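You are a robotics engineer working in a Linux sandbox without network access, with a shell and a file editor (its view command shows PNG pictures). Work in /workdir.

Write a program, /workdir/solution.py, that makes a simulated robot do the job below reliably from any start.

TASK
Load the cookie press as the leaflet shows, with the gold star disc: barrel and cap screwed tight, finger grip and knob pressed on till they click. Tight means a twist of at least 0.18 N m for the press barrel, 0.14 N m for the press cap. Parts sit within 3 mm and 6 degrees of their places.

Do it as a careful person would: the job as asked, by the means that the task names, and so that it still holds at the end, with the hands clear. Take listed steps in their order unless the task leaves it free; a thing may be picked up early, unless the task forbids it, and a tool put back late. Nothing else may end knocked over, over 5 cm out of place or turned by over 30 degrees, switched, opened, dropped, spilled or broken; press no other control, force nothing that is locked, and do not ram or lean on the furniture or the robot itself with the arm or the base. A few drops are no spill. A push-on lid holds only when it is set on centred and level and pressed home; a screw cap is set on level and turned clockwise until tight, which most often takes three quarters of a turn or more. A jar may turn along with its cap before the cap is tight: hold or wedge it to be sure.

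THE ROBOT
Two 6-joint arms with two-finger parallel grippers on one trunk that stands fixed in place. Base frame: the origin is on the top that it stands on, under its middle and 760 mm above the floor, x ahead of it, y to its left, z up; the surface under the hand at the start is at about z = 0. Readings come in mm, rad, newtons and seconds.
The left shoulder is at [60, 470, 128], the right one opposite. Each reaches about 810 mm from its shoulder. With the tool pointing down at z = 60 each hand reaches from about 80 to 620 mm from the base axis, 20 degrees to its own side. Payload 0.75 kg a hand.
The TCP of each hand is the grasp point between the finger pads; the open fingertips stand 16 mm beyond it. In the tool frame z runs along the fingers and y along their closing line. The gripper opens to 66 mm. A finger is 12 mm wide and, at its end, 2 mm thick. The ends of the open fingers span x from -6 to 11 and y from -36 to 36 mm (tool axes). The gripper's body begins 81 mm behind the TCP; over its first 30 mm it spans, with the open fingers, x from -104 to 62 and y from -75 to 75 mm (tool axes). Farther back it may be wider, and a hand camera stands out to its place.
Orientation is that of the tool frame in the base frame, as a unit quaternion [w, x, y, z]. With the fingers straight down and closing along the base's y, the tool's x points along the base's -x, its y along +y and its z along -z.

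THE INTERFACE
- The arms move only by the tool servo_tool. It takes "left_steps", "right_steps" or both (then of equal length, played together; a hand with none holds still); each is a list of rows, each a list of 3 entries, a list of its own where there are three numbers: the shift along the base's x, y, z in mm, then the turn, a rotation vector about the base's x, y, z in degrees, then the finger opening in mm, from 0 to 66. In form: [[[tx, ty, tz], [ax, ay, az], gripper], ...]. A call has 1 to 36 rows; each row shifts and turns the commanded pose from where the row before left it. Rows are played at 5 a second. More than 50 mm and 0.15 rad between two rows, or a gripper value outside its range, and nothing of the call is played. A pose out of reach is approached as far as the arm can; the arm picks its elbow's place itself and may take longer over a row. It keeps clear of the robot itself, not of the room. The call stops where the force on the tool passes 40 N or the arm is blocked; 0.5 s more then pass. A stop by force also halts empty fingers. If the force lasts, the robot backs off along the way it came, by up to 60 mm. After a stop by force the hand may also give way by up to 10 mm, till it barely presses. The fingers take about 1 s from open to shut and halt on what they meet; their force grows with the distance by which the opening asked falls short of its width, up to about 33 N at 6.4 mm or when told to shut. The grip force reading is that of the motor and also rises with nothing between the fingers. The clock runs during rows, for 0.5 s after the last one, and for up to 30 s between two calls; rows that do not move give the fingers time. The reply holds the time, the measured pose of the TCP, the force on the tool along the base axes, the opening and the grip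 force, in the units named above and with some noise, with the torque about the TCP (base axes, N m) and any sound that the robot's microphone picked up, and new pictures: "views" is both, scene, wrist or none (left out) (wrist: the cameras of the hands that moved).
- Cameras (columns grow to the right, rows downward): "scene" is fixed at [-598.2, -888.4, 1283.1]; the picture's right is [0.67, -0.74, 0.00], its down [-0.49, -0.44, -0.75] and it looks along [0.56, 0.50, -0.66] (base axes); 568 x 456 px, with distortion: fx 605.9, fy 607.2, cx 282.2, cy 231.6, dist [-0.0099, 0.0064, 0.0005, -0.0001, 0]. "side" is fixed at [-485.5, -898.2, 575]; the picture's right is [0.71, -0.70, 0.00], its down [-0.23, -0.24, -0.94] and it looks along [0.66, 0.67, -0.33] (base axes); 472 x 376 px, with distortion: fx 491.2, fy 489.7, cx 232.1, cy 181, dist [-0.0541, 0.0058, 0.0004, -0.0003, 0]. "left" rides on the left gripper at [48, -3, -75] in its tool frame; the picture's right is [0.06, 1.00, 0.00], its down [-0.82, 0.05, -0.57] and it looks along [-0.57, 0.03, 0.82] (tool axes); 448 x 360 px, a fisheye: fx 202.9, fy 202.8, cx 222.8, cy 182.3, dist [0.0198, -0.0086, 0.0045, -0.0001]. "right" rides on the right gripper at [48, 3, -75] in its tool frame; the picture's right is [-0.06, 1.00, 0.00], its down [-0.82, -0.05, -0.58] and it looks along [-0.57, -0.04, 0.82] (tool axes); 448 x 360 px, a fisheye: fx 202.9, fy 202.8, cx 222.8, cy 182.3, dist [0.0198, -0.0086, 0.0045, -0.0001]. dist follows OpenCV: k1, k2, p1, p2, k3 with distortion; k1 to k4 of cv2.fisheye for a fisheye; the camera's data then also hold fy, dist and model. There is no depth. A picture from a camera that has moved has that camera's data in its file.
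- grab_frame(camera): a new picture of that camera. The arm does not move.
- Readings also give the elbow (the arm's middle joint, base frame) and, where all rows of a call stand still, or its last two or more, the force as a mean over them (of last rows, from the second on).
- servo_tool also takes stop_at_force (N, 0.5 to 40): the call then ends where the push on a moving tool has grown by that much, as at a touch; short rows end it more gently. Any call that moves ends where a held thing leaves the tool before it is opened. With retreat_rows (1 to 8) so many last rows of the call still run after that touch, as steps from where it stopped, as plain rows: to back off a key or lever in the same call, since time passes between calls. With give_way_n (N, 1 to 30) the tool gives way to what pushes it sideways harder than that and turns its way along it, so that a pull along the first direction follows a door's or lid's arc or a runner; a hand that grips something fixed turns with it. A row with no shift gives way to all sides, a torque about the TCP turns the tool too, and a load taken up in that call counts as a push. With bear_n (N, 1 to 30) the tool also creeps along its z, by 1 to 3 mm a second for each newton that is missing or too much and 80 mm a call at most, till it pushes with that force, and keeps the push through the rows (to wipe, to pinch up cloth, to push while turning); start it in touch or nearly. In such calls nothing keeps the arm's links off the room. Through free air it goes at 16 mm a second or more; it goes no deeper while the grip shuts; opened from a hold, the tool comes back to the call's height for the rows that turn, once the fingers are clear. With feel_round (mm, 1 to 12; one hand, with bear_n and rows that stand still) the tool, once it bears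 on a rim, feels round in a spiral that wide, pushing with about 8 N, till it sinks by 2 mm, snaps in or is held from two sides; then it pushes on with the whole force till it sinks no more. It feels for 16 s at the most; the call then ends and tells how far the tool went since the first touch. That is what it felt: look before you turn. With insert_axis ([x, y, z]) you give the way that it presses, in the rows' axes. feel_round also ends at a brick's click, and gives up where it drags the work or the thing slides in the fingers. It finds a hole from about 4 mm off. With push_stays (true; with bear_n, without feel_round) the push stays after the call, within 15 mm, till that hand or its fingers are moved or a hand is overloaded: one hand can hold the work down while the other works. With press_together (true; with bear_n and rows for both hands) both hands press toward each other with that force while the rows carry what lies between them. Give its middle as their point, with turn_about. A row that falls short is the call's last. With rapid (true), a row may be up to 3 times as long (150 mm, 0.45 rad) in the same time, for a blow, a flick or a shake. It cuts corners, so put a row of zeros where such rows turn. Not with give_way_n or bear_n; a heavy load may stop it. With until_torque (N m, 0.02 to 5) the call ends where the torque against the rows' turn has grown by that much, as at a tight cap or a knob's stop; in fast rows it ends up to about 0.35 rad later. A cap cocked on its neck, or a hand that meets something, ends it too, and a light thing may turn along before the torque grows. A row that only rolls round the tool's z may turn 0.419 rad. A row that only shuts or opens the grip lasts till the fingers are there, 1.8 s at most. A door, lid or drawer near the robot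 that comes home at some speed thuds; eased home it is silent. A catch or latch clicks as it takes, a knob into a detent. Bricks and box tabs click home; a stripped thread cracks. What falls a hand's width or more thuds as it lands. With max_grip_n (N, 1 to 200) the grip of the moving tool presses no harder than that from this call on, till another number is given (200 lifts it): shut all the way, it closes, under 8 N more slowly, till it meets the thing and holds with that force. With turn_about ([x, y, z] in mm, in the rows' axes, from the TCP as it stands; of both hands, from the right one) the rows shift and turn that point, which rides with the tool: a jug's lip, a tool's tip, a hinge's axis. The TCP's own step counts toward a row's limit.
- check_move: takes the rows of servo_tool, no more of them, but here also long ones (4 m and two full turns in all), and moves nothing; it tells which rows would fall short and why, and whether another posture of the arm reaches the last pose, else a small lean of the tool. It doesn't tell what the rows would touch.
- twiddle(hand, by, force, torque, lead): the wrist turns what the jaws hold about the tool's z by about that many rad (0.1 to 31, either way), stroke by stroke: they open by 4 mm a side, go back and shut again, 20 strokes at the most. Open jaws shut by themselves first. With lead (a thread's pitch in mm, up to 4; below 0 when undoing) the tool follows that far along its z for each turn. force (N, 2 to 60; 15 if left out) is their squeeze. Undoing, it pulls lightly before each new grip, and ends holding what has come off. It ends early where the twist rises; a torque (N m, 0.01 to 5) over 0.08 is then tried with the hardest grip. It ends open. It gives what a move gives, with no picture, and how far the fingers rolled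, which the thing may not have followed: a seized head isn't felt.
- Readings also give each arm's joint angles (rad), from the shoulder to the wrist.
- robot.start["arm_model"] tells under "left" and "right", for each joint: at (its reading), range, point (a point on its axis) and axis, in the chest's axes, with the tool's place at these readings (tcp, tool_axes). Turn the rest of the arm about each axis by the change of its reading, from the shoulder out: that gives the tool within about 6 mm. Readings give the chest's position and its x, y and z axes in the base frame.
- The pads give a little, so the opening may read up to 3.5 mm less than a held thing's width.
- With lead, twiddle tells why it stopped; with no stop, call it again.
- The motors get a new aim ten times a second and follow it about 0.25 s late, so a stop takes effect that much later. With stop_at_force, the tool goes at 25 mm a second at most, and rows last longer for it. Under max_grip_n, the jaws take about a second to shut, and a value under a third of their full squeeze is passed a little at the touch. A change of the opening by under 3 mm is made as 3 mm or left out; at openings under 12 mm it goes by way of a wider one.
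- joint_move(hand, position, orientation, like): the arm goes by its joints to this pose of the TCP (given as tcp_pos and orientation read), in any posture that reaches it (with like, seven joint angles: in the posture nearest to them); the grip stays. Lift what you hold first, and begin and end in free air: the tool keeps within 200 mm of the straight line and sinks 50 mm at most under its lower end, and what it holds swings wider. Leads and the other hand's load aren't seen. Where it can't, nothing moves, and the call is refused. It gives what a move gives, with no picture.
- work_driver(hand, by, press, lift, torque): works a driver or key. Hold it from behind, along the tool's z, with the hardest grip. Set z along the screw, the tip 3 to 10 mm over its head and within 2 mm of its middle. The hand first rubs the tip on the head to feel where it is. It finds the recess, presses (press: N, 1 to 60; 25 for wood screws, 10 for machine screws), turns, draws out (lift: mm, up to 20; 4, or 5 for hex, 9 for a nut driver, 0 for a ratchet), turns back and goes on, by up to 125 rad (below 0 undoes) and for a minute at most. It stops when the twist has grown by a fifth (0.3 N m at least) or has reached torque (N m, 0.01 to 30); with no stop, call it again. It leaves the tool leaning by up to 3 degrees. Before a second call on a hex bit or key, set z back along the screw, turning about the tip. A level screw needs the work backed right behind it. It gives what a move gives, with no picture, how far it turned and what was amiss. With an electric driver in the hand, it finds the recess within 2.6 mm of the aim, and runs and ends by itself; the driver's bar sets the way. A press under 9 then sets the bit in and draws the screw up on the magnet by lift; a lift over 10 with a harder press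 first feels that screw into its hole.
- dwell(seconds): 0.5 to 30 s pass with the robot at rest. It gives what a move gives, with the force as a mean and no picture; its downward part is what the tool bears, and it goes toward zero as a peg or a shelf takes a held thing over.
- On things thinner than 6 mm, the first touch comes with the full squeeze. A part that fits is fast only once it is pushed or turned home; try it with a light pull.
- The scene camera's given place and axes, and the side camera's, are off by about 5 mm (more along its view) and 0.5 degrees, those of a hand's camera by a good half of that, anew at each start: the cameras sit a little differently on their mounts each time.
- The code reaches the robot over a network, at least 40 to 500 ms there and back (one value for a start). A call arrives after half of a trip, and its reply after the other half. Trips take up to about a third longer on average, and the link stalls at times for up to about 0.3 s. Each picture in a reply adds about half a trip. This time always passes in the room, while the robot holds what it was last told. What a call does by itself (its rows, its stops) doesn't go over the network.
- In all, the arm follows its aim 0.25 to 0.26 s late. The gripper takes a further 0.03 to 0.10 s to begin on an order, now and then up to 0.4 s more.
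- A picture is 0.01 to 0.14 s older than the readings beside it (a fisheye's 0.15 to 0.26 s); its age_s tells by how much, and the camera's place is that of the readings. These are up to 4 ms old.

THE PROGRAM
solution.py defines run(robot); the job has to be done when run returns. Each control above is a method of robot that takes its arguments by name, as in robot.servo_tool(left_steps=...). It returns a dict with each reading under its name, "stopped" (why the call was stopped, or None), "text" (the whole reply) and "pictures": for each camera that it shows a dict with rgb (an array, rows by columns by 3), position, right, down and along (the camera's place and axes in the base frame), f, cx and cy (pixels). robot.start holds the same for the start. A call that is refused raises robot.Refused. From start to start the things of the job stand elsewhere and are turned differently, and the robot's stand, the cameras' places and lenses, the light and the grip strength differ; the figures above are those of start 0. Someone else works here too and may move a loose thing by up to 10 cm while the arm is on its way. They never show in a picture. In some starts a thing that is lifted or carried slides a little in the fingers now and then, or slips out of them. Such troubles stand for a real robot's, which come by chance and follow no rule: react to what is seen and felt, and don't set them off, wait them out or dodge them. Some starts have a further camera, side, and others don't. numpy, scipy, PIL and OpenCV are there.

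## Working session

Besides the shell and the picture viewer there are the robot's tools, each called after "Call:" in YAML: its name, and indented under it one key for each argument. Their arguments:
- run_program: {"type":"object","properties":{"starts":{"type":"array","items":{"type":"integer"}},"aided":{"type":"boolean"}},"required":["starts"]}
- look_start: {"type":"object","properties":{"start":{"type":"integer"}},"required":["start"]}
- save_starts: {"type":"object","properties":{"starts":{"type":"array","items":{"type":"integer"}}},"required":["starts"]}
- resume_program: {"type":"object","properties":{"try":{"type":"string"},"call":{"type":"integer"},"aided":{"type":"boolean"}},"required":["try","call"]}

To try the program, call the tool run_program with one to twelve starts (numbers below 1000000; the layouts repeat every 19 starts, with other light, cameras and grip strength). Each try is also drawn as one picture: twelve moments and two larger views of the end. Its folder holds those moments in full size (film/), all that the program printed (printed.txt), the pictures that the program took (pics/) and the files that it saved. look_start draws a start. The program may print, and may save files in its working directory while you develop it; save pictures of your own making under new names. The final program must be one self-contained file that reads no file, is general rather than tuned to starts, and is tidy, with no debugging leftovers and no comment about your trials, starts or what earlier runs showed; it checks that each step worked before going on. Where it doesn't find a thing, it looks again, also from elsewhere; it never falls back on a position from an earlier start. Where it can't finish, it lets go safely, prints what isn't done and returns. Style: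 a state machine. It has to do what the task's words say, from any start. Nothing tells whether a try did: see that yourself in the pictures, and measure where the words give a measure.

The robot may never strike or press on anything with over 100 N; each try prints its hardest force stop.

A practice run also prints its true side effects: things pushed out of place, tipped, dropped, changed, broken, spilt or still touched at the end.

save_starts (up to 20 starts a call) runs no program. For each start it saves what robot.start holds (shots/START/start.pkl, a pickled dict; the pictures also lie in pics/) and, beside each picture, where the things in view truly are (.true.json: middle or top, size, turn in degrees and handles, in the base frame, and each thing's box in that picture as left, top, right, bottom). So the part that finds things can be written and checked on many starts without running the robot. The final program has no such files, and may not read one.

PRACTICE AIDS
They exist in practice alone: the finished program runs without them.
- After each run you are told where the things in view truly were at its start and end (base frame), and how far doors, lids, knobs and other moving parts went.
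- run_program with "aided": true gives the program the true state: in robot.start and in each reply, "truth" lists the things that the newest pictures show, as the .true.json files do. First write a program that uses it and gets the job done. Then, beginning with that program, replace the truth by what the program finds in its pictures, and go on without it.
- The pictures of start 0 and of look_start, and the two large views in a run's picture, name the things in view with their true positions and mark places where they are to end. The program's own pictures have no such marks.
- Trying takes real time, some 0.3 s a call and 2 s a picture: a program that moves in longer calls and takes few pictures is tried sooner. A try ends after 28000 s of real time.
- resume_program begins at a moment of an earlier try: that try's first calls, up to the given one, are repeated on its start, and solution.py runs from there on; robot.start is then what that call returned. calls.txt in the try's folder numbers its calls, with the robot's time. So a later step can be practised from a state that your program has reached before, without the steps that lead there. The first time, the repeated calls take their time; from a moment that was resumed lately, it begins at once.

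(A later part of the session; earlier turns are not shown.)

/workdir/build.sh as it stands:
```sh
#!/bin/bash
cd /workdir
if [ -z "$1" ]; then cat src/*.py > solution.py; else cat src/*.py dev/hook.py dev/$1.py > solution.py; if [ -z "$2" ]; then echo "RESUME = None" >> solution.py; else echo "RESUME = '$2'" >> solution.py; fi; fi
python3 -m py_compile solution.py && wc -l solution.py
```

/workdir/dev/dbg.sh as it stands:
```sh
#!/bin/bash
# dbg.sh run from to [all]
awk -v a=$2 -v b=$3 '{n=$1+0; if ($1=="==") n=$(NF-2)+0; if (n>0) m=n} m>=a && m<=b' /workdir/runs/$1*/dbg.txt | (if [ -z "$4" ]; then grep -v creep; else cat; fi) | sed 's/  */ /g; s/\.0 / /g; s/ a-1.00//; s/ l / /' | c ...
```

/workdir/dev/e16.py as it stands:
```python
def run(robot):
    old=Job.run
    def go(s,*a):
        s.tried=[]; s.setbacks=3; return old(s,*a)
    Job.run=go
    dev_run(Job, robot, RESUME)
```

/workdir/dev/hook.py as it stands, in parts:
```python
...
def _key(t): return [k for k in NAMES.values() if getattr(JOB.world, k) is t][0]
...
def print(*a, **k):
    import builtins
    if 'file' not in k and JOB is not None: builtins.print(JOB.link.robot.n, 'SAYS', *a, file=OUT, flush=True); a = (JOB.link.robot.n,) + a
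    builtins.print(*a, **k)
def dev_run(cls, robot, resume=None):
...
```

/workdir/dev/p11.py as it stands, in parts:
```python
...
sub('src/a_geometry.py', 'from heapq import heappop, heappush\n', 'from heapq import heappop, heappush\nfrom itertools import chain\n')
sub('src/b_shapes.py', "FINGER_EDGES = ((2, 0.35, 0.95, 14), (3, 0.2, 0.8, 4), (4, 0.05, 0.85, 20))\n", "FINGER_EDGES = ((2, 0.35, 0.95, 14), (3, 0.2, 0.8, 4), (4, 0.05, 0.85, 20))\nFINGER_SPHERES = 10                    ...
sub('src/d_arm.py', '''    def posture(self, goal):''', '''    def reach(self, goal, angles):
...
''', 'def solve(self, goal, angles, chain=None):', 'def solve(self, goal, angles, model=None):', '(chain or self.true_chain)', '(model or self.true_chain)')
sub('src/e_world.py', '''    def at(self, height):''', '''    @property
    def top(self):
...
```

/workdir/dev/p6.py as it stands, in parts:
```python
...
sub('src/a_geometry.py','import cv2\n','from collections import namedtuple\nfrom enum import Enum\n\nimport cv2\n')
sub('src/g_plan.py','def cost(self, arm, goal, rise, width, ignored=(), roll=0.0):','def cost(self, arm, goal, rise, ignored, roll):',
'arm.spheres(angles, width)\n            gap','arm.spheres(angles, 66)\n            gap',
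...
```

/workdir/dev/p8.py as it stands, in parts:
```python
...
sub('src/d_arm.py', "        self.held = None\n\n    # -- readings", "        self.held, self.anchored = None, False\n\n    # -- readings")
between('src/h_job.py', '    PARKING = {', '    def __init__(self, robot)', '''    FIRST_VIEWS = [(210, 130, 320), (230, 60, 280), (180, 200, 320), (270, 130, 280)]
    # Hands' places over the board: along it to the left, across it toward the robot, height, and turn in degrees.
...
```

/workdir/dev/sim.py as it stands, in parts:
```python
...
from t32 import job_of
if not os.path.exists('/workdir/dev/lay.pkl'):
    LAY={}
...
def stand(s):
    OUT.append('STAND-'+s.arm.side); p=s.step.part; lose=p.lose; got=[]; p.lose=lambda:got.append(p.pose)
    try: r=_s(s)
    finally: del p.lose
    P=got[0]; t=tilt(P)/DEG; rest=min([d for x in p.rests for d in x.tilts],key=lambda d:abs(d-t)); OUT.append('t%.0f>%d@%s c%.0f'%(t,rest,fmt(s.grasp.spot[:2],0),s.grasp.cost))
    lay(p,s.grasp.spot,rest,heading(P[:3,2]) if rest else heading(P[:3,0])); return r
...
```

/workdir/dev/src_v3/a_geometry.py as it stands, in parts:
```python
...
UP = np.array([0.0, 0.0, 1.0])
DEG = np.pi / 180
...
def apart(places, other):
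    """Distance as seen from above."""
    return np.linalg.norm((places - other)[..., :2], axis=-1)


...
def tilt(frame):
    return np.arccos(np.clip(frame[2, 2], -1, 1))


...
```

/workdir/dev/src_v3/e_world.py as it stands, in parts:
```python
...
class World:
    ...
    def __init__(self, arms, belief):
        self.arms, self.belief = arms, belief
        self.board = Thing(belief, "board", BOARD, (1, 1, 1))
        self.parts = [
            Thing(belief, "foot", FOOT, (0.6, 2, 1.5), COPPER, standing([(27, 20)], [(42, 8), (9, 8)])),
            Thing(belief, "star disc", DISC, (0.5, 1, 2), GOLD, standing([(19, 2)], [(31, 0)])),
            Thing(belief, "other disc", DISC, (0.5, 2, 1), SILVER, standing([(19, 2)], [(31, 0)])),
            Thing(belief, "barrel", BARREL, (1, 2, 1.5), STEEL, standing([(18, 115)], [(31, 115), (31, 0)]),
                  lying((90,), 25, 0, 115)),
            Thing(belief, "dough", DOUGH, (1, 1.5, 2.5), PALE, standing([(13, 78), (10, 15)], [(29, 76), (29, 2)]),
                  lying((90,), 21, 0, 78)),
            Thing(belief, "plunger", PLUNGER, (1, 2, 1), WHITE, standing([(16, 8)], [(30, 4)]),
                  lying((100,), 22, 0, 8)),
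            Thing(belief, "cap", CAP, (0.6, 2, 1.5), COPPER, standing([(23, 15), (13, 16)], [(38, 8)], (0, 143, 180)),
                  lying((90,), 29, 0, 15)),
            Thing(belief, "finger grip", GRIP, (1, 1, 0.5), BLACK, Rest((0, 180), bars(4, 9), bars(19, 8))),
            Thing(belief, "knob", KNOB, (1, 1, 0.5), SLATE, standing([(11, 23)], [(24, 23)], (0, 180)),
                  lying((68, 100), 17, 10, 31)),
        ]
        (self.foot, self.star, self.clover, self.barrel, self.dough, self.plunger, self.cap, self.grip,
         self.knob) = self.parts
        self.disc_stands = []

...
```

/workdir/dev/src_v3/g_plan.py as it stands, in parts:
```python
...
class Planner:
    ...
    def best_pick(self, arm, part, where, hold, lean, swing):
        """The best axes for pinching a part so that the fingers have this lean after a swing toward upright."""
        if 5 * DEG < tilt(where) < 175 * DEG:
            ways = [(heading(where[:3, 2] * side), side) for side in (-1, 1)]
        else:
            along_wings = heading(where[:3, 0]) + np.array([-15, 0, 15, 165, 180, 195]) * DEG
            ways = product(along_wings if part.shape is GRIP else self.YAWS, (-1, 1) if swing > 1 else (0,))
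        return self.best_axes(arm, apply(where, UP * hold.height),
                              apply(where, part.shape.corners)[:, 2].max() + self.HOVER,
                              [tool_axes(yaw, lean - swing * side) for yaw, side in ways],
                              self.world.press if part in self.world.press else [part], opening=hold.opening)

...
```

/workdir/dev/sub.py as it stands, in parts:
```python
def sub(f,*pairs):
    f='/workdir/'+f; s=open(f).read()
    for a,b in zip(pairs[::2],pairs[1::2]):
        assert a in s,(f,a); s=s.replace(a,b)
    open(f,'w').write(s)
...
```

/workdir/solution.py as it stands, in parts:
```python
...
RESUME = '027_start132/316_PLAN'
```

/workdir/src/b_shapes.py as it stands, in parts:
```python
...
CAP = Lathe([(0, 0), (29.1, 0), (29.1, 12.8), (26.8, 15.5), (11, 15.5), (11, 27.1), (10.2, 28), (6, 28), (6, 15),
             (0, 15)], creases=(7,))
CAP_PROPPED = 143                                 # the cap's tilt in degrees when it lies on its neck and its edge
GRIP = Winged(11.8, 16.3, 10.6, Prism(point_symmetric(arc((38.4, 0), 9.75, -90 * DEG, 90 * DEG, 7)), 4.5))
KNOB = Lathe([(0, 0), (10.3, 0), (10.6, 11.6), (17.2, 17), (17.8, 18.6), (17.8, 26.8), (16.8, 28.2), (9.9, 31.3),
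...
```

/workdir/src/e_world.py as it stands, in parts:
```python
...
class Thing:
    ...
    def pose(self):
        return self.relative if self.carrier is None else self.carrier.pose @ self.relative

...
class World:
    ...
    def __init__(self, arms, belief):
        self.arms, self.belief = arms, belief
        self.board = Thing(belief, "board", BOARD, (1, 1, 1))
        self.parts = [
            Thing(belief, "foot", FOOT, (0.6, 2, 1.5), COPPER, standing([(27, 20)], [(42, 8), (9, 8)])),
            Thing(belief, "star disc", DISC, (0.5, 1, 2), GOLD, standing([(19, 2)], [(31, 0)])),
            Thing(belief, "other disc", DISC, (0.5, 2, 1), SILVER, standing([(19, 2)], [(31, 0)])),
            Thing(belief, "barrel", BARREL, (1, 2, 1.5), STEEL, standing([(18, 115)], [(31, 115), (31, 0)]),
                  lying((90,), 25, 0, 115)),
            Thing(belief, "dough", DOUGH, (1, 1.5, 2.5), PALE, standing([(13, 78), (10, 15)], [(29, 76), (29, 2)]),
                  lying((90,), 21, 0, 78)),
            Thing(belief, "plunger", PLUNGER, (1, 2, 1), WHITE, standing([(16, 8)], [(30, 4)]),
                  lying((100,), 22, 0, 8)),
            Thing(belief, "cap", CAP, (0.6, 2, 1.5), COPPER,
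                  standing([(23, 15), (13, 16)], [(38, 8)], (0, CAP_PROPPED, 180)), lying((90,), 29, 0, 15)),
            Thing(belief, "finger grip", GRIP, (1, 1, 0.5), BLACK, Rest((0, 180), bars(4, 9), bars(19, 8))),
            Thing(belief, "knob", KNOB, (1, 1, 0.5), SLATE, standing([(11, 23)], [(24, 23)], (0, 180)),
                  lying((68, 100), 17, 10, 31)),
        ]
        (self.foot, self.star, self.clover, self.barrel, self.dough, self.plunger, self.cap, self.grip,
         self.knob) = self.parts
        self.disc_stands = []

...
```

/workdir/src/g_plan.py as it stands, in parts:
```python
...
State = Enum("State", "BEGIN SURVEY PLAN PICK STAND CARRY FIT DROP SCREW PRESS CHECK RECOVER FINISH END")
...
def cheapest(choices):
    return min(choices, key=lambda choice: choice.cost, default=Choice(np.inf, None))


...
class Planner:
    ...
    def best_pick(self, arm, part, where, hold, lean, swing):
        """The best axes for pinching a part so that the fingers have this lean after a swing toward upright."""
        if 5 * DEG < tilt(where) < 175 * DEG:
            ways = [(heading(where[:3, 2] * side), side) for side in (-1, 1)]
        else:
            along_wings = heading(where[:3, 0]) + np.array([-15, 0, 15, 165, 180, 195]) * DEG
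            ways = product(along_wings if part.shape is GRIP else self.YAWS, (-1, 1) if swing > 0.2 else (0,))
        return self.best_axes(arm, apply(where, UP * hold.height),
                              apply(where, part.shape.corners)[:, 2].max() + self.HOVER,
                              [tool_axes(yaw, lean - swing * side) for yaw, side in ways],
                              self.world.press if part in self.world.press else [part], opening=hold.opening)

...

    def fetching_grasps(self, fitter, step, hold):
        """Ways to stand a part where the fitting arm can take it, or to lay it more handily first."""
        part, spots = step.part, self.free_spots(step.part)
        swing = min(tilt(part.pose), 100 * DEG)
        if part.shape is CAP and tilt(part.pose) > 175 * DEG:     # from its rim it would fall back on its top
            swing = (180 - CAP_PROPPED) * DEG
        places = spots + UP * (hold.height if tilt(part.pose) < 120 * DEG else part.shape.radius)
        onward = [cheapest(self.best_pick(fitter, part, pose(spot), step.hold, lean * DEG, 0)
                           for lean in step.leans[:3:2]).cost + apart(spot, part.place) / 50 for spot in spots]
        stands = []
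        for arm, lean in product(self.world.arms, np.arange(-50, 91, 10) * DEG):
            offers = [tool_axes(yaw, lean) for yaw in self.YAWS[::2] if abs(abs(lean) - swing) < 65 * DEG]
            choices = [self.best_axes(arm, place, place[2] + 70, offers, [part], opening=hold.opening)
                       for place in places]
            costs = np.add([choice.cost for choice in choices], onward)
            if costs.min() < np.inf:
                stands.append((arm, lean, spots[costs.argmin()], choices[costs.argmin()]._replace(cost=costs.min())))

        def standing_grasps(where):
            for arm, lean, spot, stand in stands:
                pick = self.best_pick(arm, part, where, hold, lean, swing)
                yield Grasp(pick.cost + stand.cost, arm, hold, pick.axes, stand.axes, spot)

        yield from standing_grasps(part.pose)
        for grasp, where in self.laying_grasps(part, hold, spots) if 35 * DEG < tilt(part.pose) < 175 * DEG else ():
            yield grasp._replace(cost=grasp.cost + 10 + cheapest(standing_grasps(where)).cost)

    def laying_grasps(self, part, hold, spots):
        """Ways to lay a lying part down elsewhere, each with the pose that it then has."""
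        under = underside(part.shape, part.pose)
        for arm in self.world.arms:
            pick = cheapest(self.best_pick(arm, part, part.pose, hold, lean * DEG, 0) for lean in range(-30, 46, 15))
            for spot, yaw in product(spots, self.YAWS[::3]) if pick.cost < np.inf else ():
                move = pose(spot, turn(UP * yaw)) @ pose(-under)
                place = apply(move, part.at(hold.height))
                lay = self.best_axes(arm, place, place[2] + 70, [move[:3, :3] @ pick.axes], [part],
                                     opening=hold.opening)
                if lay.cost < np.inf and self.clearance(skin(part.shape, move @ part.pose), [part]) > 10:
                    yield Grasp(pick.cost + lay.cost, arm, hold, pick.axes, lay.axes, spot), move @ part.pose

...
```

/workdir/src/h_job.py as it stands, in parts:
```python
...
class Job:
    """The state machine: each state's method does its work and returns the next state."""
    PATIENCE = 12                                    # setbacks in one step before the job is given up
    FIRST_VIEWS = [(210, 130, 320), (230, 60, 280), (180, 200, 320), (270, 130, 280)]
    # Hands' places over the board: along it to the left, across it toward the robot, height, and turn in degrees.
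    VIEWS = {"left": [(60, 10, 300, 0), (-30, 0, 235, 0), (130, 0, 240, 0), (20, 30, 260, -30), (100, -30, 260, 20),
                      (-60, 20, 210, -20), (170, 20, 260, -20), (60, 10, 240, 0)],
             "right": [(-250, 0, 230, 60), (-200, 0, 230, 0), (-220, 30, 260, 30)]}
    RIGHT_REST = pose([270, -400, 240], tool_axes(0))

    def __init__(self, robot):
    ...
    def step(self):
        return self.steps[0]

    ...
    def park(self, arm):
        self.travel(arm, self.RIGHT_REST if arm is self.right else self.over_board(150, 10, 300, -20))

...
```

Call:
resume_program:
  try: "027_start132"
  call: 316

```text
start 132: the program ran to its end; ended at 1152 s after 285 calls; force stops 0; side effects: none; picture: runs/028_start132/film.png
truly, at the start (base frame, mm): cookie press foot middle [198.0, 115.0, 26.0], turned -87.0 degrees; star disc middle [128.0, 212.0, 21.0], turned -87.0 degrees; dough log middle [238.0, 318.0, 51.0], turned -87.0 degrees; press plunger middle [284.0, -6.0, 66.0], turned -87.0 degrees; press barrel middle [272.0, 234.0, 70.0], turned -87.0 degrees; press cap middle [153.0, 3.0, 26.0], turned -87.0 degrees; finger grip middle [303.0, 121.0, 18.0], turned -87.0 degrees; plunger knob middle [248.0, -87.0, 28.0], turned -87.0 degrees; bottle stopper middle [321.0, 475.0, 305.0], turned 24.0 degrees; wire bail middle [321.0, 475.0, 299.0], turned to 0.0 degrees (shut 0.0, open 115.0); cream jug middle [502.0, -551.0, 73.0], turned -156.0 degrees; cup of rice middle [337.0, -471.0, 26.0], turned 4.0 degrees; walnut middle [341.0, -621.0, 23.0], turned 94.0 degrees; walnut middle [303.0, -603.0, 23.0], turned -146.0 degrees; orange half middle [298.0, -338.0, 28.0], turned 4.0 degrees; orange half middle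 [357.0, -300.0, 28.0], turned 4.0 degrees
truly, at the end (base frame, mm): cookie press foot middle [197.0, 117.0, 26.0], turned -128.0 degrees; star disc middle [198.0, 118.0, 25.0], turned -178.0 degrees; dough log middle [196.0, 117.0, 65.0], turned -112.0 degrees; press plunger middle [197.0, 117.0, 158.0], turned -99.0 degrees; press barrel middle [197.0, 117.0, 83.0], turned 4.0 degrees; press cap middle [175.0, -15.0, 26.0], turned -146.0 degrees; finger grip middle [303.0, 120.0, 18.0], turned -87.0 degrees; plunger knob middle [248.0, -87.0, 28.0], turned -87.0 degrees; orange half middle [298.0, -338.0, 28.0], turned 4.0 degrees; cup of rice middle [337.0, -471.0, 26.0], turned 4.0 degrees; wire bail middle [321.0, 475.0, 299.0], turned to 0.0 degrees (shut 0.0, open 115.0); bottle stopper middle [321.0, 475.0, 305.0], turned 24.0 degrees; orange half middle [294.0, -269.0, 28.0], turned 4.0 degrees; fruit plate middle [316.0, -302.0, 11.0], turned 4.0 degrees; orange half middle [357.0, -300.0, 28.0], turned 4.0 degrees; clover disc middle [124.0, 302.0, 21.0], turned -87.0 degrees
truly, parts that move: wire bail turns from 0 (shut) to 115 (open) degrees: 0 at the start, 0 to 0 on the way, 0 at the end
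428 Setback: the right arm stopped in row 5 (right hand): the held thing left the tool; the commanded pose is now the measured one.
462 Setback: the left arm stopped in row 5 (left hand): the held thing left the tool; the commanded pose is now the measured one.
595 Setback: the left arm stopped in row 5 (left hand): the held thing left the tool; the commanded pose is now the measured one.
601 Not done: the cap isn't fitted.
601 Not done: the finger grip isn't fitted.
601 Not done: the knob isn't fitted.
```

```bash
cd /workdir; awk '/^== /{print substr($0,1,60); s=$2; n=0; if(last) print "      last:", last; last=""} /look cap/{last=substr($0,1,60)} /SAYS/{print substr($0,1,100)}' runs/028_start132/dbg.txt | grep -v "RECOVER\|SURVEY\|PLAN"
```

```text
== PICK cap t 462 call 318 cpu 24
== STAND cap t 505 call 334 cpu 28
      last: 334 look cap [151.6 13.8 63.2] t179.3 a1.00 barrel [203.5 11
      last: 336 look cap [179.1 -17.6 75.7] t142.3 a0.93 barrel [203.5 1
      last: 362 look cap [186.0 -33.3 40.0] t180.0 a1.00 
== PICK cap t 573 call 367 cpu 69
== STAND cap t 618 call 382 cpu 74
      last: 382 look cap [184.3 -31.0 63.7] t179.4 a0.98 barrel [203.4 1
      last: 384 look cap [179.4 -33.0 73.3] t144.5 a1.00 barrel [203.4 1
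      last: 407 look cap [187.2 -13.7 40.0] t180.0 a0.94 
== PICK cap t 685 call 412 cpu 114
428 SAYS Setback: the right arm stopped in row 5 (right hand): the held thing left the tool; the com
      last: 427 look cap [186.0 -14.9 39.9] t179.3 a0.83 barrel [203.3 1
      last: 441 look cap [186.2 -19.0 40.0] t180.0 a0.97 
== PICK cap t 782 call 446 cpu 157
462 SAYS Setback: the left arm stopped in row 5 (left hand): the held thing left the tool; the comma
      last: 461 look cap [185.7 -19.5 40.0] t179.9 a0.98 barrel [203.3 1
      last: 475 look cap [185.5 -18.2 40.0] t180.0 a0.97 
== PICK cap t 882 call 480 cpu 199
== STAND cap t 922 call 495 cpu 201
      last: 495 look cap [184.7 -20.1 62.2] t179.4 a0.96 barrel [203.2 1
      last: 497 look cap [178.4 -31.3 76.3] t142.4 a0.95 barrel [203.2 1
      last: 522 look cap [183.9 -11.8 40.0] t180.0 a0.91 
== PICK cap t 989 call 527 cpu 236
== STAND cap t 1029 call 543 cpu 238
      last: 543 look cap [183.0 -14.1 63.7] t179.0 a0.91 barrel [203.2 1
      last: 547 look cap [178.3 -32.6 69.4] t142.0 a0.88 barrel [203.2 1
      last: 572 look cap [185.2 -11.8 40.0] t180.0 a0.91 
== PICK cap t 1096 call 578 cpu 270
== STAND cap t 1136 call 594 cpu 273
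      last: 594 look cap [184.6 -10.3 64.5] t179.2 a0.98 barrel [203.2 1
595 SAYS Setback: the left arm stopped in row 5 (left hand): the held thing left the tool; the comma
== FINISH cap t 1146 call 599 cpu 274
601 SAYS Not done: the cap isn't fitted.
601 SAYS Not done: the finger grip isn't fitted.
601 SAYS Not done: the knob isn't fitted.
```

```bash
cd /workdir && dev/dbg.sh 028_start132 414 428 all | cut -c1-170; echo; dev/dbg.sh 028_start132 458 462 all | cut -c1-170; echo; dev/dbg.sh 028_start132 591 595 all | cut -c1-170; grep -o '"press cap[^}]*' runs/027_start132/*.json 2>/dev/null | head -3; ls runs/027_start132
```

```text
414 look cap [186.3 -14.8 40.0] t180 a0.98 
415 r glide [186 -15 67] [-0.5 -2.5 -2.3] yaw 72 lean 27 F [1.7 0.7 2.6] Tz 0.00 w 65.9 
416 look cap [186.2 -14.8 40.0] t180 a0.88 
417 r creep z 53.5 [0.7 -2.1 0.5] F [-0.5 0.7 1.4] Tz 0.03 w 65.9 
418 r creep z 51.8 [1 0.2 0.3] F [-0.2 2 2.1] Tz 0.01 w 65.9 
419 r creep z 45.6 [-1.3 0.9 -0.8] F [0.3 1.4 3.0] Tz -0.05 w 65.9 
420 r creep z 43.6 [-0.3 1 0.7] F [0 -0.4 2.2] Tz -0.03 w 65.9 
421 r creep z 43.6 [0.6 -1.2 -1.4] F [0 2 1.9] Tz 0.03 w 65.9 
422 r creep z 41.7 [0.9 -0.2 0.5] F [0.1 1.1 2.0] Tz -0.02 w 65.9 
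423 r creep z 35.3 [-0.2 0.1 -0.6] F [-0.4 0.5 3.4] Tz -0.03 w 65.9 
424 r creep z 30.3 [0.4 0.1 0.7] F [-0.4 -1.2 2.3] Tz -0.03 w 65.9 
425 look cap [186.2 -14.8 40.0] t180 a0.83 
426 r grip 0 200 force 32.3 F [0.1 0.7 2.3] Tz -0.07 w 56.6 
427 look cap [186 -14.9 39.9] t179.3 a0.83 barrel [203.3 119.8 26.0] t0.1 a0.94 rel [-1.1 -0 3.2 25.5 -0.8]
428 SAYS Setback: the right arm stopped in row 5 (right hand): the held thing left the tool; the commanded pose is now the measured one.
== RECOVER cap t 730 call 428 cpu 116

458 creep z 29.6 [0.3 -0.3 1.4] F [-0.3 0.6 1.3] Tz 0.02 w 65.9 
459 look cap [186.1 -19.7 40.0] t180 a0.97 
460 grip 0 200 force 32.8 F [0.6 -3.4 5.8] Tz 0.04 w 56.6 
461 look cap [185.7 -19.5 40.0] t179.9 a0.98 barrel [203.3 119.8 26.0] t0.1 rel [5.9 -0 1.9 -16.7 0.3]
462 SAYS Setback: the left arm stopped in row 5 (left hand): the held thing left the tool; the commanded pose is now the measured one.
== RECOVER cap t 830 call 462 cpu 161

591 grip 0 200 force 32.8 F [0.4 0.3 1.4] Tz -0.02 w 56.6 
592 look cap [184.7 -11.9 40.0] t179.7 a0.93 barrel [203.2 119.8 26.0] t0.1 a0.90 rel [-0.6 -0 2 16.5 0.3]
593 glide [183 -10 66] [0.2 -1.5 5.4] yaw -24 lean 17 F [0.5 -0.9 -3.7] Tz -0.04 w 56.6 
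594 look cap [184.6 -10.3 64.5] t179.2 a0.98 barrel [203.2 119.8 26.0] t0.1 a0.95 rel [-0.6 -0 2 16.3 0.3]
== STAND cap t 1136 call 594 cpu 273
595 SAYS Setback: the left arm stopped in row 5 (left hand): the held thing left the tool; the commanded pose is now the measured one.
== RECOVER cap t 1138 call 595 cpu 274
calls.txt
ck
dbg.txt
film
film.png
log.pkl
looks.pkl
ov
pics
printed.txt
solution.py
```

```bash
cd /workdir && python3 - <<'E'
import sys; sys.path.insert(0,'/workdir/dev')
from sub import sub
sub('src/g_plan.py','(-1, 1) if swing > 0.2 else (0,))','(-1, 1) if swing > 1 else (0,))',
'''        swing = min(tilt(part.pose), 100 * DEG)
        if part.shape is CAP and tilt(part.pose) > 175 * DEG:     # from its rim it would fall back on its top
            swing = (180 - CAP_PROPPED) * DEG
        places = spots + UP * (hold.height if tilt(part.pose) < 120 * DEG else part.shape.radius)
        onward = [cheapest(self.best_pick(fitter, part, pose(spot), step.hold, lean * DEG, 0)
                           for lean in step.leans[:3:2]).cost + apart(spot, part.place) / 50 for spot in spots]
''','''        onward = [cheapest(self.best_pick(fitter, part, pose(spot), step.hold, lean * DEG, 0)
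                           for lean in step.leans[:3:2]).cost + apart(spot, part.place) / 50 for spot in spots]
        swing = min(tilt(part.pose), 100 * DEG)
        if part.shape is CAP and tilt(part.pose) > 175 * DEG:
            swing, spots = 125 * DEG, spots + UP * 32    # it tips over late, when the hand needs more room below
        places = spots + UP * (hold.height if tilt(part.pose) < 120 * DEG else part.shape.radius)
''')
sub('src/b_shapes.py',"CAP_PROPPED = 143                                 # the cap's tilt in degrees when it lies on its neck and its edge\n","")
sub('src/e_world.py',"(0, CAP_PROPPED, 180)","(0, 143, 180)")
sub('src/h_job.py',"PATIENCE = 12 ","PATIENCE = 16 ")
E
./build.sh e11; cd dev; export OMP_NUM_THREADS=1; sed -i 's/rest=min(\[d for x in p.rests for d in x.tilts\],key=lambda d:abs(d-t));/rest=0 if p.shape is CAP and t<62 else min([d for x in p.rests for d in x.tilts],key=lambda d:abs(d-t));/' sim.py; (DROP=cap timeout 250 python3 sim.py 22 23 &  DROP=cap timeout 250 python3 sim.py 35 36; wait)
```

```text
2129 solution.py
35 10s DROP [204 15] t180 out-73 fetch? left 21 right 18 STAND-right t55>0@[307 -19] c18 cap:0/r18 
22 16s DROP [155 -43] t180 out-68 fetch? left inf right 21 STAND-right t55>0@[262 233] c21 cap:0/r20 
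```

```bash
cd /workdir && cat > dev/mk17.py <<'E'
import re,textwrap
s=open('/workdir/src/g_plan.py').read()
f=s[s.index('    def fetching_grasps'):s.index('    def laying_grasps')]
f=textwrap.dedent(f).replace('def fetching_grasps','def flipping').replace('swing = min(tilt(part.pose), 100 * DEG)','swing = 110 * DEG; spots = spots + UP * 20').replace('(hold.height if tilt(part.pose) < 120 * DEG else part.shape.radius)','part.shape.radius')
open('/workdir/dev/e17.py','w').write(f+'''
def run(robot):
    old=Job.plan; flips={'cap':2,'grip':1,'knob':0}
    def plan(s):
        while s.steps and (_key(s.step.part) not in flips or (tilt(s.step.part.pose)<.1 and not flips[_key(s.step.part)])):
            print('UPRIGHT',s.step.part.name) if _key(s.step.part) in flips else None
            s.steps.pop(0); s.setbacks=0; s.tried=[]
        if s.steps and tilt(s.step.part.pose)<.1:
            flips[_key(s.step.part)]-=1; s.park(s.left); s.setbacks=8; s.tried=[]
            g=cheapest(flipping(s.planner,s.left,s.step,s.step.balances[0])); print('FLIP',s.step.part.name,'%.0f'%g.cost)
            if g.cost==np.inf: return State.PLAN
            s.arm,s.grasp=g.arm,g; return State.PICK
        r=old(s)
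        if r is State.PICK: print('FETCH',s.step.part.name,'t%.0f'%(tilt(s.step.part.pose)/DEG),s.arm.side,'%.0f'%s.grasp.cost)
        return r
    Job.plan=plan
    dev_run(Job, robot, RESUME)
''')
E
python3 dev/mk17.py; ./build.sh e17
```

```text
2171 solution.py
```

Call:
run_program:
  starts: [119,121,124,128,130,133]
  aided: true

```text
start 119: the program ran to its end; ended at 808 s after 356 calls; force stops 0; side effects: none; picture: runs/029_start119/film.png
truly, at the start (base frame, mm): cookie press foot middle [222.0, 36.0, 26.0], turned -100.0 degrees; star disc middle [176.0, 146.0, 21.0], turned -100.0 degrees; dough log middle [307.0, 224.0, 51.0], turned -100.0 degrees; press plunger middle [279.0, -101.0, 66.0], turned -100.0 degrees; press barrel middle [321.0, 135.0, 70.0], turned -100.0 degrees; press cap middle [154.0, -64.0, 26.0], turned -100.0 degrees; finger grip middle [326.0, 17.0, 18.0], turned -100.0 degrees; plunger knob middle [225.0, -173.0, 28.0], turned -100.0 degrees; bottle stopper middle [421.0, 384.0, 305.0], turned 13.0 degrees; glass water bottle middle [421.0, 384.0, 153.0], turned 13.0 degrees; glass globe vase middle [584.0, 323.0, 122.0], turned -7.0 degrees; baking board middle [242.0, 32.0, 10.0], turned -100.0 degrees; clover disc middle [192.0, 234.0, 21.0], turned -100.0 degrees; cut glass bowl middle [539.0, 543.0, 55.0], turned -7.0 degrees; pine cone middle [568.0, 539.0, 40.0], turned -7.0 degrees; orange half middle [254.0, -341.0, 28.0], turned -7.0 degrees
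truly, at the end (base frame, mm): cookie press foot middle [222.0, 36.0, 26.0], turned -100.0 degrees; star disc middle [176.0, 146.0, 21.0], turned -100.0 degrees; dough log middle [307.0, 224.0, 51.0], turned -100.0 degrees; press plunger middle [279.0, -101.0, 66.0], turned -100.0 degrees; press barrel middle [321.0, 135.0, 70.0], turned -100.0 degrees; press cap middle [213.0, -43.0, 26.0], turned -164.0 degrees; finger grip middle [199.0, -11.0, 27.0], turned 12.0 degrees; plunger knob middle [225.0, -173.0, 28.0], turned -100.0 degrees; orange half middle [245.0, -410.0, 28.0], turned -7.0 degrees; orange half middle [310.0, -383.0, 28.0], turned -7.0 degrees; orange half middle [254.0, -341.0, 28.0], turned -7.0 degrees; fruit plate middle [270.0, -378.0, 11.0], turned -7.0 degrees; cup of rice middle [258.0, -548.0, 26.0], turned -7.0 degrees; clover disc middle [192.0, 234.0, 21.0], turned -100.0 degrees; glass water bottle middle [421.0, 384.0, 153.0], turned 13.0 degrees; juice glass middle [534.0, -371.0, 54.0], turned -97.0 degrees
truly, parts that move: wire bail turns from 0 (shut) to 115 (open) degrees: 0 at the start, 0 to 0 on the way, 0 at the end
17 FLIP cap 26
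36 Setback: the left arm stopped in row 24 (left hand): the held thing left the tool; the commanded pose is now the measured one.
51 FLIP cap 26
105 FETCH cap t180 right 28
157 UPRIGHT cap
158 FLIP finger grip 51
219 Setback: the finger grip isn't where it seemed to be.
234 Setback: the finger grip isn't where it seemed to be.
261 Setback: the finger grip isn't in sight.
274 Setback: the finger grip isn't where it seemed to be.
301 Setback: the finger grip isn't in sight.
312 Setback: the finger grip isn't where it seemed to be.
339 Setback: the finger grip isn't in sight.
352 Setback: the finger grip isn't where it seemed to be.
356 Not done: the finger grip isn't fitted.
356 Not done: the knob isn't fitted.

start 121: the program ran to its end; ended at 433 s after 191 calls; force stops 0; side effects: none; picture: runs/029_start121/film.png
truly, at the start (base frame, mm): cookie press foot middle [209.0, 10.0, 26.0], turned -96.0 degrees; star disc middle [155.0, 117.0, 21.0], turned -96.0 degrees; dough log middle [281.0, 203.0, 51.0], turned -96.0 degrees; press plunger middle [274.0, -123.0, 66.0], turned -96.0 degrees; press barrel middle [301.0, 115.0, 70.0], turned -96.0 degrees; press cap middle [147.0, -94.0, 26.0], turned -96.0 degrees; finger grip middle [313.0, -2.0, 18.0], turned -96.0 degrees; plunger knob middle [226.0, -198.0, 28.0], turned -96.0 degrees; wire bail middle [396.0, 378.0, 299.0], turned to 0.0 degrees (shut 0.0, open 115.0); bottle stopper middle [396.0, 378.0, 305.0], turned 16.0 degrees; glass water bottle middle [396.0, 378.0, 153.0], turned 16.0 degrees; beach stone middle [532.0, 329.0, 162.0], turned 41.0 degrees; beach stone middle [536.0, 374.0, 160.0], turned -156.0 degrees; beach stone middle [554.0, 281.0, 162.0], turned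 105.0 degrees; beach stone middle [562.0, 310.0, 145.0], turned -110.0 degrees; baking board middle [229.0, 8.0, 10.0], turned -96.0 degrees
truly, at the end (base frame, mm): cookie press foot middle [209.0, 10.0, 26.0], turned -96.0 degrees; star disc middle [155.0, 117.0, 21.0], turned -96.0 degrees; dough log middle [281.0, 203.0, 51.0], turned -96.0 degrees; press plunger middle [274.0, -123.0, 66.0], turned -96.0 degrees; press barrel middle [301.0, 115.0, 70.0], turned -96.0 degrees; press cap middle [135.0, -65.0, 26.0], turned 170.0 degrees; finger grip middle [234.0, -42.0, 18.0], turned -113.0 degrees; plunger knob middle [226.0, -198.0, 28.0], turned -96.0 degrees; orange half middle [257.0, -424.0, 28.0], turned -5.0 degrees; orange half middle [263.0, -354.0, 28.0], turned -4.0 degrees; orange half middle [321.0, -394.0, 28.0], turned -4.0 degrees; fruit plate middle [280.0, -391.0, 11.0], turned -4.0 degrees; cup of rice middle [277.0, -561.0, 26.0], turned -4.0 degrees; wire bail middle [396.0, 378.0, 299.0], turned to 0.0 degrees (shut 0.0, open 115.0); bottle stopper middle [396.0, 378.0, 305.0], turned 16.0 degrees; clover disc middle [165.0, 206.0, 21.0], turned -96.0 degrees
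truly, parts that move: wire bail turns from 0 (shut) to 115 (open) degrees: 0 at the start, 0 to 0 on the way, 0 at the end
17 FLIP cap 29
75 FETCH cap t180 right 32
124 FLIP cap 26
127 Setback: the cap isn't where it was.
142 UPRIGHT cap
143 FLIP finger grip 38
190 UPRIGHT finger grip
190 UPRIGHT knob

start 124: the program ran to its end; ended at 891 s after 477 calls; force stops 0; side effects: none; picture: runs/029_start124/film.png
truly, at the start (base frame, mm): cookie press foot middle [180.0, 79.0, 26.0], turned -90.0 degrees; star disc middle [115.0, 179.0, 21.0], turned -90.0 degrees; dough log middle [230.0, 279.0, 51.0], turned -90.0 degrees; press plunger middle [260.0, -46.0, 66.0], turned -90.0 degrees; press barrel middle [260.0, 194.0, 70.0], turned -90.0 degrees; press cap middle [130.0, -31.0, 26.0], turned -90.0 degrees; finger grip middle [285.0, 79.0, 18.0], turned -90.0 degrees; plunger knob middle [220.0, -126.0, 28.0], turned -90.0 degrees; bottle stopper middle [318.0, 473.0, 305.0], turned 22.0 degrees; wire bail middle [318.0, 473.0, 299.0], turned to 0.0 degrees (shut 0.0, open 115.0); cream jug middle [469.0, -557.0, 73.0], turned -158.0 degrees; cup of rice middle [306.0, -473.0, 26.0], turned 2.0 degrees; orange half middle [330.0, -302.0, 28.0], turned 2.0 degrees; orange half middle [271.0, -339.0, 28.0], turned 2.0 degrees; walnut middle [305.0, -623.0, 23.0], turned 92.0 degrees; walnut middle [268.0, -603.0, 23.0], turned -148.0 degrees
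truly, at the end (base frame, mm): cookie press foot middle [181.0, 80.0, 26.0], turned -90.0 degrees; star disc middle [115.0, 179.0, 21.0], turned -90.0 degrees; dough log middle [230.0, 279.0, 51.0], turned -90.0 degrees; press plunger middle [260.0, -46.0, 66.0], turned -90.0 degrees; press barrel middle [260.0, 194.0, 70.0], turned -90.0 degrees; press cap middle [129.0, -79.0, 26.0], turned -127.0 degrees; finger grip middle [240.0, 38.0, 18.0], turned -141.0 degrees; plunger knob middle [220.0, -126.0, 28.0], turned -90.0 degrees; orange half middle [271.0, -339.0, 28.0], turned 2.0 degrees; cup of rice middle [306.0, -473.0, 26.0], turned 2.0 degrees; orange half middle [330.0, -302.0, 28.0], turned 2.0 degrees; fruit plate middle [290.0, -303.0, 11.0], turned 2.0 degrees; orange half middle [268.0, -269.0, 28.0], turned 2.0 degrees; wire bail middle [318.0, 473.0, 299.0], turned to 0.0 degrees (shut 0.0, open 115.0); bottle stopper middle [318.0, 473.0, 305.0], turned 22.0 degrees; clover disc middle [115.0, 269.0, 21.0], turned -90.0 degrees
truly, parts that move: wire bail turns from 0 (shut) to 115 (open) degrees: 0 at the start, 0 to 0 on the way, 0 at the end
17 FLIP cap 28
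72 FETCH cap t143 right 26
124 FETCH cap t180 left 36
175 FETCH cap t143 left 29
223 FLIP cap 25
275 FETCH cap t143 right 26
323 FETCH cap t180 left 36
372 FETCH cap t143 right 30
424 UPRIGHT cap
425 FLIP finger grip 36
476 UPRIGHT finger grip
476 UPRIGHT knob

start 128: the program ran to its end; ended at 848 s after 444 calls; force stops 0; side effects: none; picture: runs/029_start128/film.png
truly, at the start (base frame, mm): cookie press foot middle [179.0, 99.0, 26.0], turned -91.0 degrees; star disc middle [116.0, 200.0, 21.0], turned -91.0 degrees; dough log middle [233.0, 298.0, 51.0], turned -91.0 degrees; press plunger middle [257.0, -28.0, 66.0], turned -91.0 degrees; press barrel middle [262.0, 212.0, 70.0], turned -91.0 degrees; press cap middle [127.0, -10.0, 26.0], turned -91.0 degrees; finger grip middle [284.0, 97.0, 18.0], turned -91.0 degrees; plunger knob middle [215.0, -107.0, 28.0], turned -91.0 degrees; wire bail middle [330.0, 485.0, 299.0], turned to 0.0 degrees (shut 0.0, open 115.0); cream jug middle [444.0, -550.0, 73.0], turned -160.0 degrees; cup of rice middle [284.0, -460.0, 26.0], turned 0.0 degrees; walnut middle [278.0, -610.0, 23.0], turned 90.0 degrees; glass water bottle middle [330.0, 485.0, 153.0], turned 20.0 degrees; walnut middle [242.0, -589.0, 23.0], turned -150.0 degrees; orange half middle [315.0, -290.0, 28.0], turned 0.0 degrees; orange half middle [254.0, -325.0, 28.0], turned 0.0 degrees
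truly, at the end (base frame, mm): cookie press foot middle [180.0, 101.0, 26.0], turned -91.0 degrees; star disc middle [116.0, 200.0, 21.0], turned -91.0 degrees; dough log middle [233.0, 298.0, 51.0], turned -91.0 degrees; press plunger middle [257.0, -28.0, 66.0], turned -91.0 degrees; press barrel middle [262.0, 212.0, 70.0], turned -91.0 degrees; press cap middle [162.0, -29.0, 26.0], turned -103.0 degrees; finger grip middle [198.0, 179.0, 18.0], turned 154.0 degrees; plunger knob middle [215.0, -107.0, 28.0], turned -91.0 degrees; cup of rice middle [284.0, -460.0, 26.0], turned 0.0 degrees; orange half middle [254.0, -325.0, 28.0], turned 0.0 degrees; orange half middle [315.0, -290.0, 28.0], turned 0.0 degrees; fruit plate middle [274.0, -290.0, 11.0], turned 0.0 degrees; orange half middle [254.0, -255.0, 28.0], turned 0.0 degrees; cream jug middle [444.0, -550.0, 73.0], turned -160.0 degrees; walnut middle [242.0, -589.0, 23.0], turned -150.0 degrees; clover disc middle [118.0, 290.0, 21.0], turned -91.0 degrees
truly, parts that move: wire bail turns from 0 (shut) to 115 (open) degrees: 0 at the start, 0 to 0 on the way, 0 at the end
17 FLIP cap 26
70 FETCH cap t143 right 27
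123 FETCH cap t180 left 37
174 FETCH cap t143 right 31
228 FLIP cap 29
289 FETCH cap t180 left 53
340 FETCH cap t143 left 34
388 UPRIGHT cap
389 FLIP finger grip 41
442 UPRIGHT finger grip
442 UPRIGHT knob

start 130: the program ran to its end; ended at 804 s after 456 calls; force stops 0; side effects: none; picture: runs/029_start130/film.png
truly, at the start (base frame, mm): cookie press foot middle [250.0, 108.0, 26.0], turned -96.0 degrees; star disc middle [197.0, 215.0, 21.0], turned -96.0 degrees; dough log middle [322.0, 301.0, 51.0], turned -96.0 degrees; press plunger middle [316.0, -25.0, 66.0], turned -96.0 degrees; press barrel middle [343.0, 214.0, 70.0], turned -96.0 degrees; press cap middle [188.0, 4.0, 26.0], turned -96.0 degrees; finger grip middle [355.0, 97.0, 18.0], turned -96.0 degrees; plunger knob middle [267.0, -100.0, 28.0], turned -96.0 degrees; bottle stopper middle [435.0, 455.0, 305.0], turned 14.0 degrees; wire bail middle [435.0, 455.0, 299.0], turned to 0.0 degrees (shut 0.0, open 115.0); cream jug middle [435.0, -587.0, 73.0], turned -166.0 degrees; cup of rice middle [286.0, -479.0, 26.0], turned -6.0 degrees; glass water bottle middle [435.0, 455.0, 153.0], turned 14.0 degrees; orange half middle [335.0, -314.0, 28.0], turned -6.0 degrees; orange half middle [270.0, -342.0, 28.0], turned -6.0 degrees; fruit plate middle [294.0, -309.0, 11.0], turned -6.0 degrees
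truly, at the end (base frame, mm): cookie press foot middle [251.0, 109.0, 26.0], turned -96.0 degrees; star disc middle [197.0, 215.0, 21.0], turned -96.0 degrees; dough log middle [322.0, 301.0, 51.0], turned -96.0 degrees; press plunger middle [316.0, -25.0, 66.0], turned -96.0 degrees; press barrel middle [343.0, 214.0, 70.0], turned -96.0 degrees; press cap middle [180.0, -48.0, 26.0], turned 1.0 degrees; finger grip middle [283.0, 70.0, 28.0], turned -110.0 degrees; plunger knob middle [267.0, -100.0, 28.0], turned -96.0 degrees; orange half middle [270.0, -342.0, 28.0], turned -6.0 degrees; cup of rice middle [286.0, -479.0, 26.0], turned -6.0 degrees; orange half middle [335.0, -314.0, 28.0], turned -6.0 degrees; fruit plate middle [294.0, -309.0, 11.0], turned -6.0 degrees; orange half middle [278.0, -272.0, 28.0], turned -6.0 degrees; bottle stopper middle [435.0, 455.0, 305.0], turned 14.0 degrees; wire bail middle [435.0, 455.0, 299.0], turned to 0.0 degrees (shut 0.0, open 115.0); clover disc middle [207.0, 304.0, 21.0], turned -96.0 degrees
truly, parts that move: wire bail turns from 0 (shut) to 115 (open) degrees: 0 at the start, 0 to 0 on the way, 0 at the end
17 FLIP cap 29
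68 FETCH cap t180 left 30
119 FETCH cap t143 right 30
176 FLIP cap 29
230 FETCH cap t180 left 31
247 Setback: the left arm fell short.
279 FETCH cap t180 left 46
333 FETCH cap t143 right 27
391 UPRIGHT cap
392 FLIP finger grip 26
442 Setback: the finger grip isn't where it seemed to be.
455 UPRIGHT finger grip
455 UPRIGHT knob

start 133: the program ran to its end; ended at 995 s after 415 calls; force stops 0; side effects: none; picture: runs/029_start133/film.png
truly, at the start (base frame, mm): cookie press foot middle [212.0, 17.0, 26.0], turned -97.0 degrees; star disc middle [161.0, 125.0, 21.0], turned -97.0 degrees; dough log middle [288.0, 209.0, 51.0], turned -97.0 degrees; press plunger middle [276.0, -117.0, 66.0], turned -97.0 degrees; press barrel middle [307.0, 121.0, 70.0], turned -97.0 degrees; press cap middle [149.0, -85.0, 26.0], turned -97.0 degrees; finger grip middle [317.0, 4.0, 18.0], turned -97.0 degrees; plunger knob middle [226.0, -191.0, 28.0], turned -97.0 degrees; bottle stopper middle [402.0, 380.0, 305.0], turned 15.0 degrees; beach stone middle [478.0, 296.0, 143.0], turned -45.0 degrees; glass water bottle middle [402.0, 380.0, 153.0], turned 15.0 degrees; beach stone middle [496.0, 273.0, 111.0], turned 68.0 degrees; beach stone middle [480.0, 329.0, 113.0], turned -95.0 degrees; beach stone middle [521.0, 271.0, 145.0], turned 154.0 degrees; beach stone middle [483.0, 362.0, 144.0], turned 88.0 degrees; beach stone middle [511.0, 351.0, 163.0], turned -174.0 degrees
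truly, at the end (base frame, mm): cookie press foot middle [213.0, 17.0, 26.0], turned -97.0 degrees; star disc middle [161.0, 125.0, 21.0], turned -97.0 degrees; dough log middle [288.0, 209.0, 51.0], turned -97.0 degrees; press plunger middle [276.0, -117.0, 66.0], turned -97.0 degrees; press barrel middle [307.0, 121.0, 70.0], turned -97.0 degrees; press cap middle [201.0, -61.0, 26.0], turned -168.0 degrees; finger grip middle [89.0, -123.0, 18.0], turned -92.0 degrees; plunger knob middle [226.0, -191.0, 28.0], turned -97.0 degrees; orange half middle [253.0, -419.0, 28.0], turned -5.0 degrees; orange half middle [317.0, -390.0, 28.0], turned -5.0 degrees; orange half middle [260.0, -350.0, 28.0], turned -5.0 degrees; fruit plate middle [276.0, -386.0, 11.0], turned -5.0 degrees; cup of rice middle [271.0, -557.0, 26.0], turned -5.0 degrees; bottle stopper middle [402.0, 380.0, 305.0], turned 15.0 degrees; clover disc middle [173.0, 214.0, 21.0], turned -97.0 degrees; beach stone middle [478.0, 296.0, 143.0], turned -45.0 degrees
truly, parts that move: wire bail turns from 0 (shut) to 115 (open) degrees: 0 at the start, 0 to 0 on the way, 0 at the end
17 FLIP cap 28
68 FETCH cap t180 right 30
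122 FLIP cap 24
173 FETCH cap t180 right 30
225 UPRIGHT cap
226 FLIP finger grip 62
292 Setback: the finger grip isn't in sight.
303 Setback: the finger grip isn't where it seemed to be.
328 Setback: the finger grip isn't in sight.
339 Setback: the finger grip isn't where it seemed to be.
364 Setback: the finger grip isn't in sight.
375 Setback: the finger grip isn't where it seemed to be.
400 Setback: the finger grip isn't in sight.
411 Setback: the finger grip isn't where it seemed to be.
415 Not done: the finger grip isn't fitted.
415 Not done: the knob isn't fitted.
```

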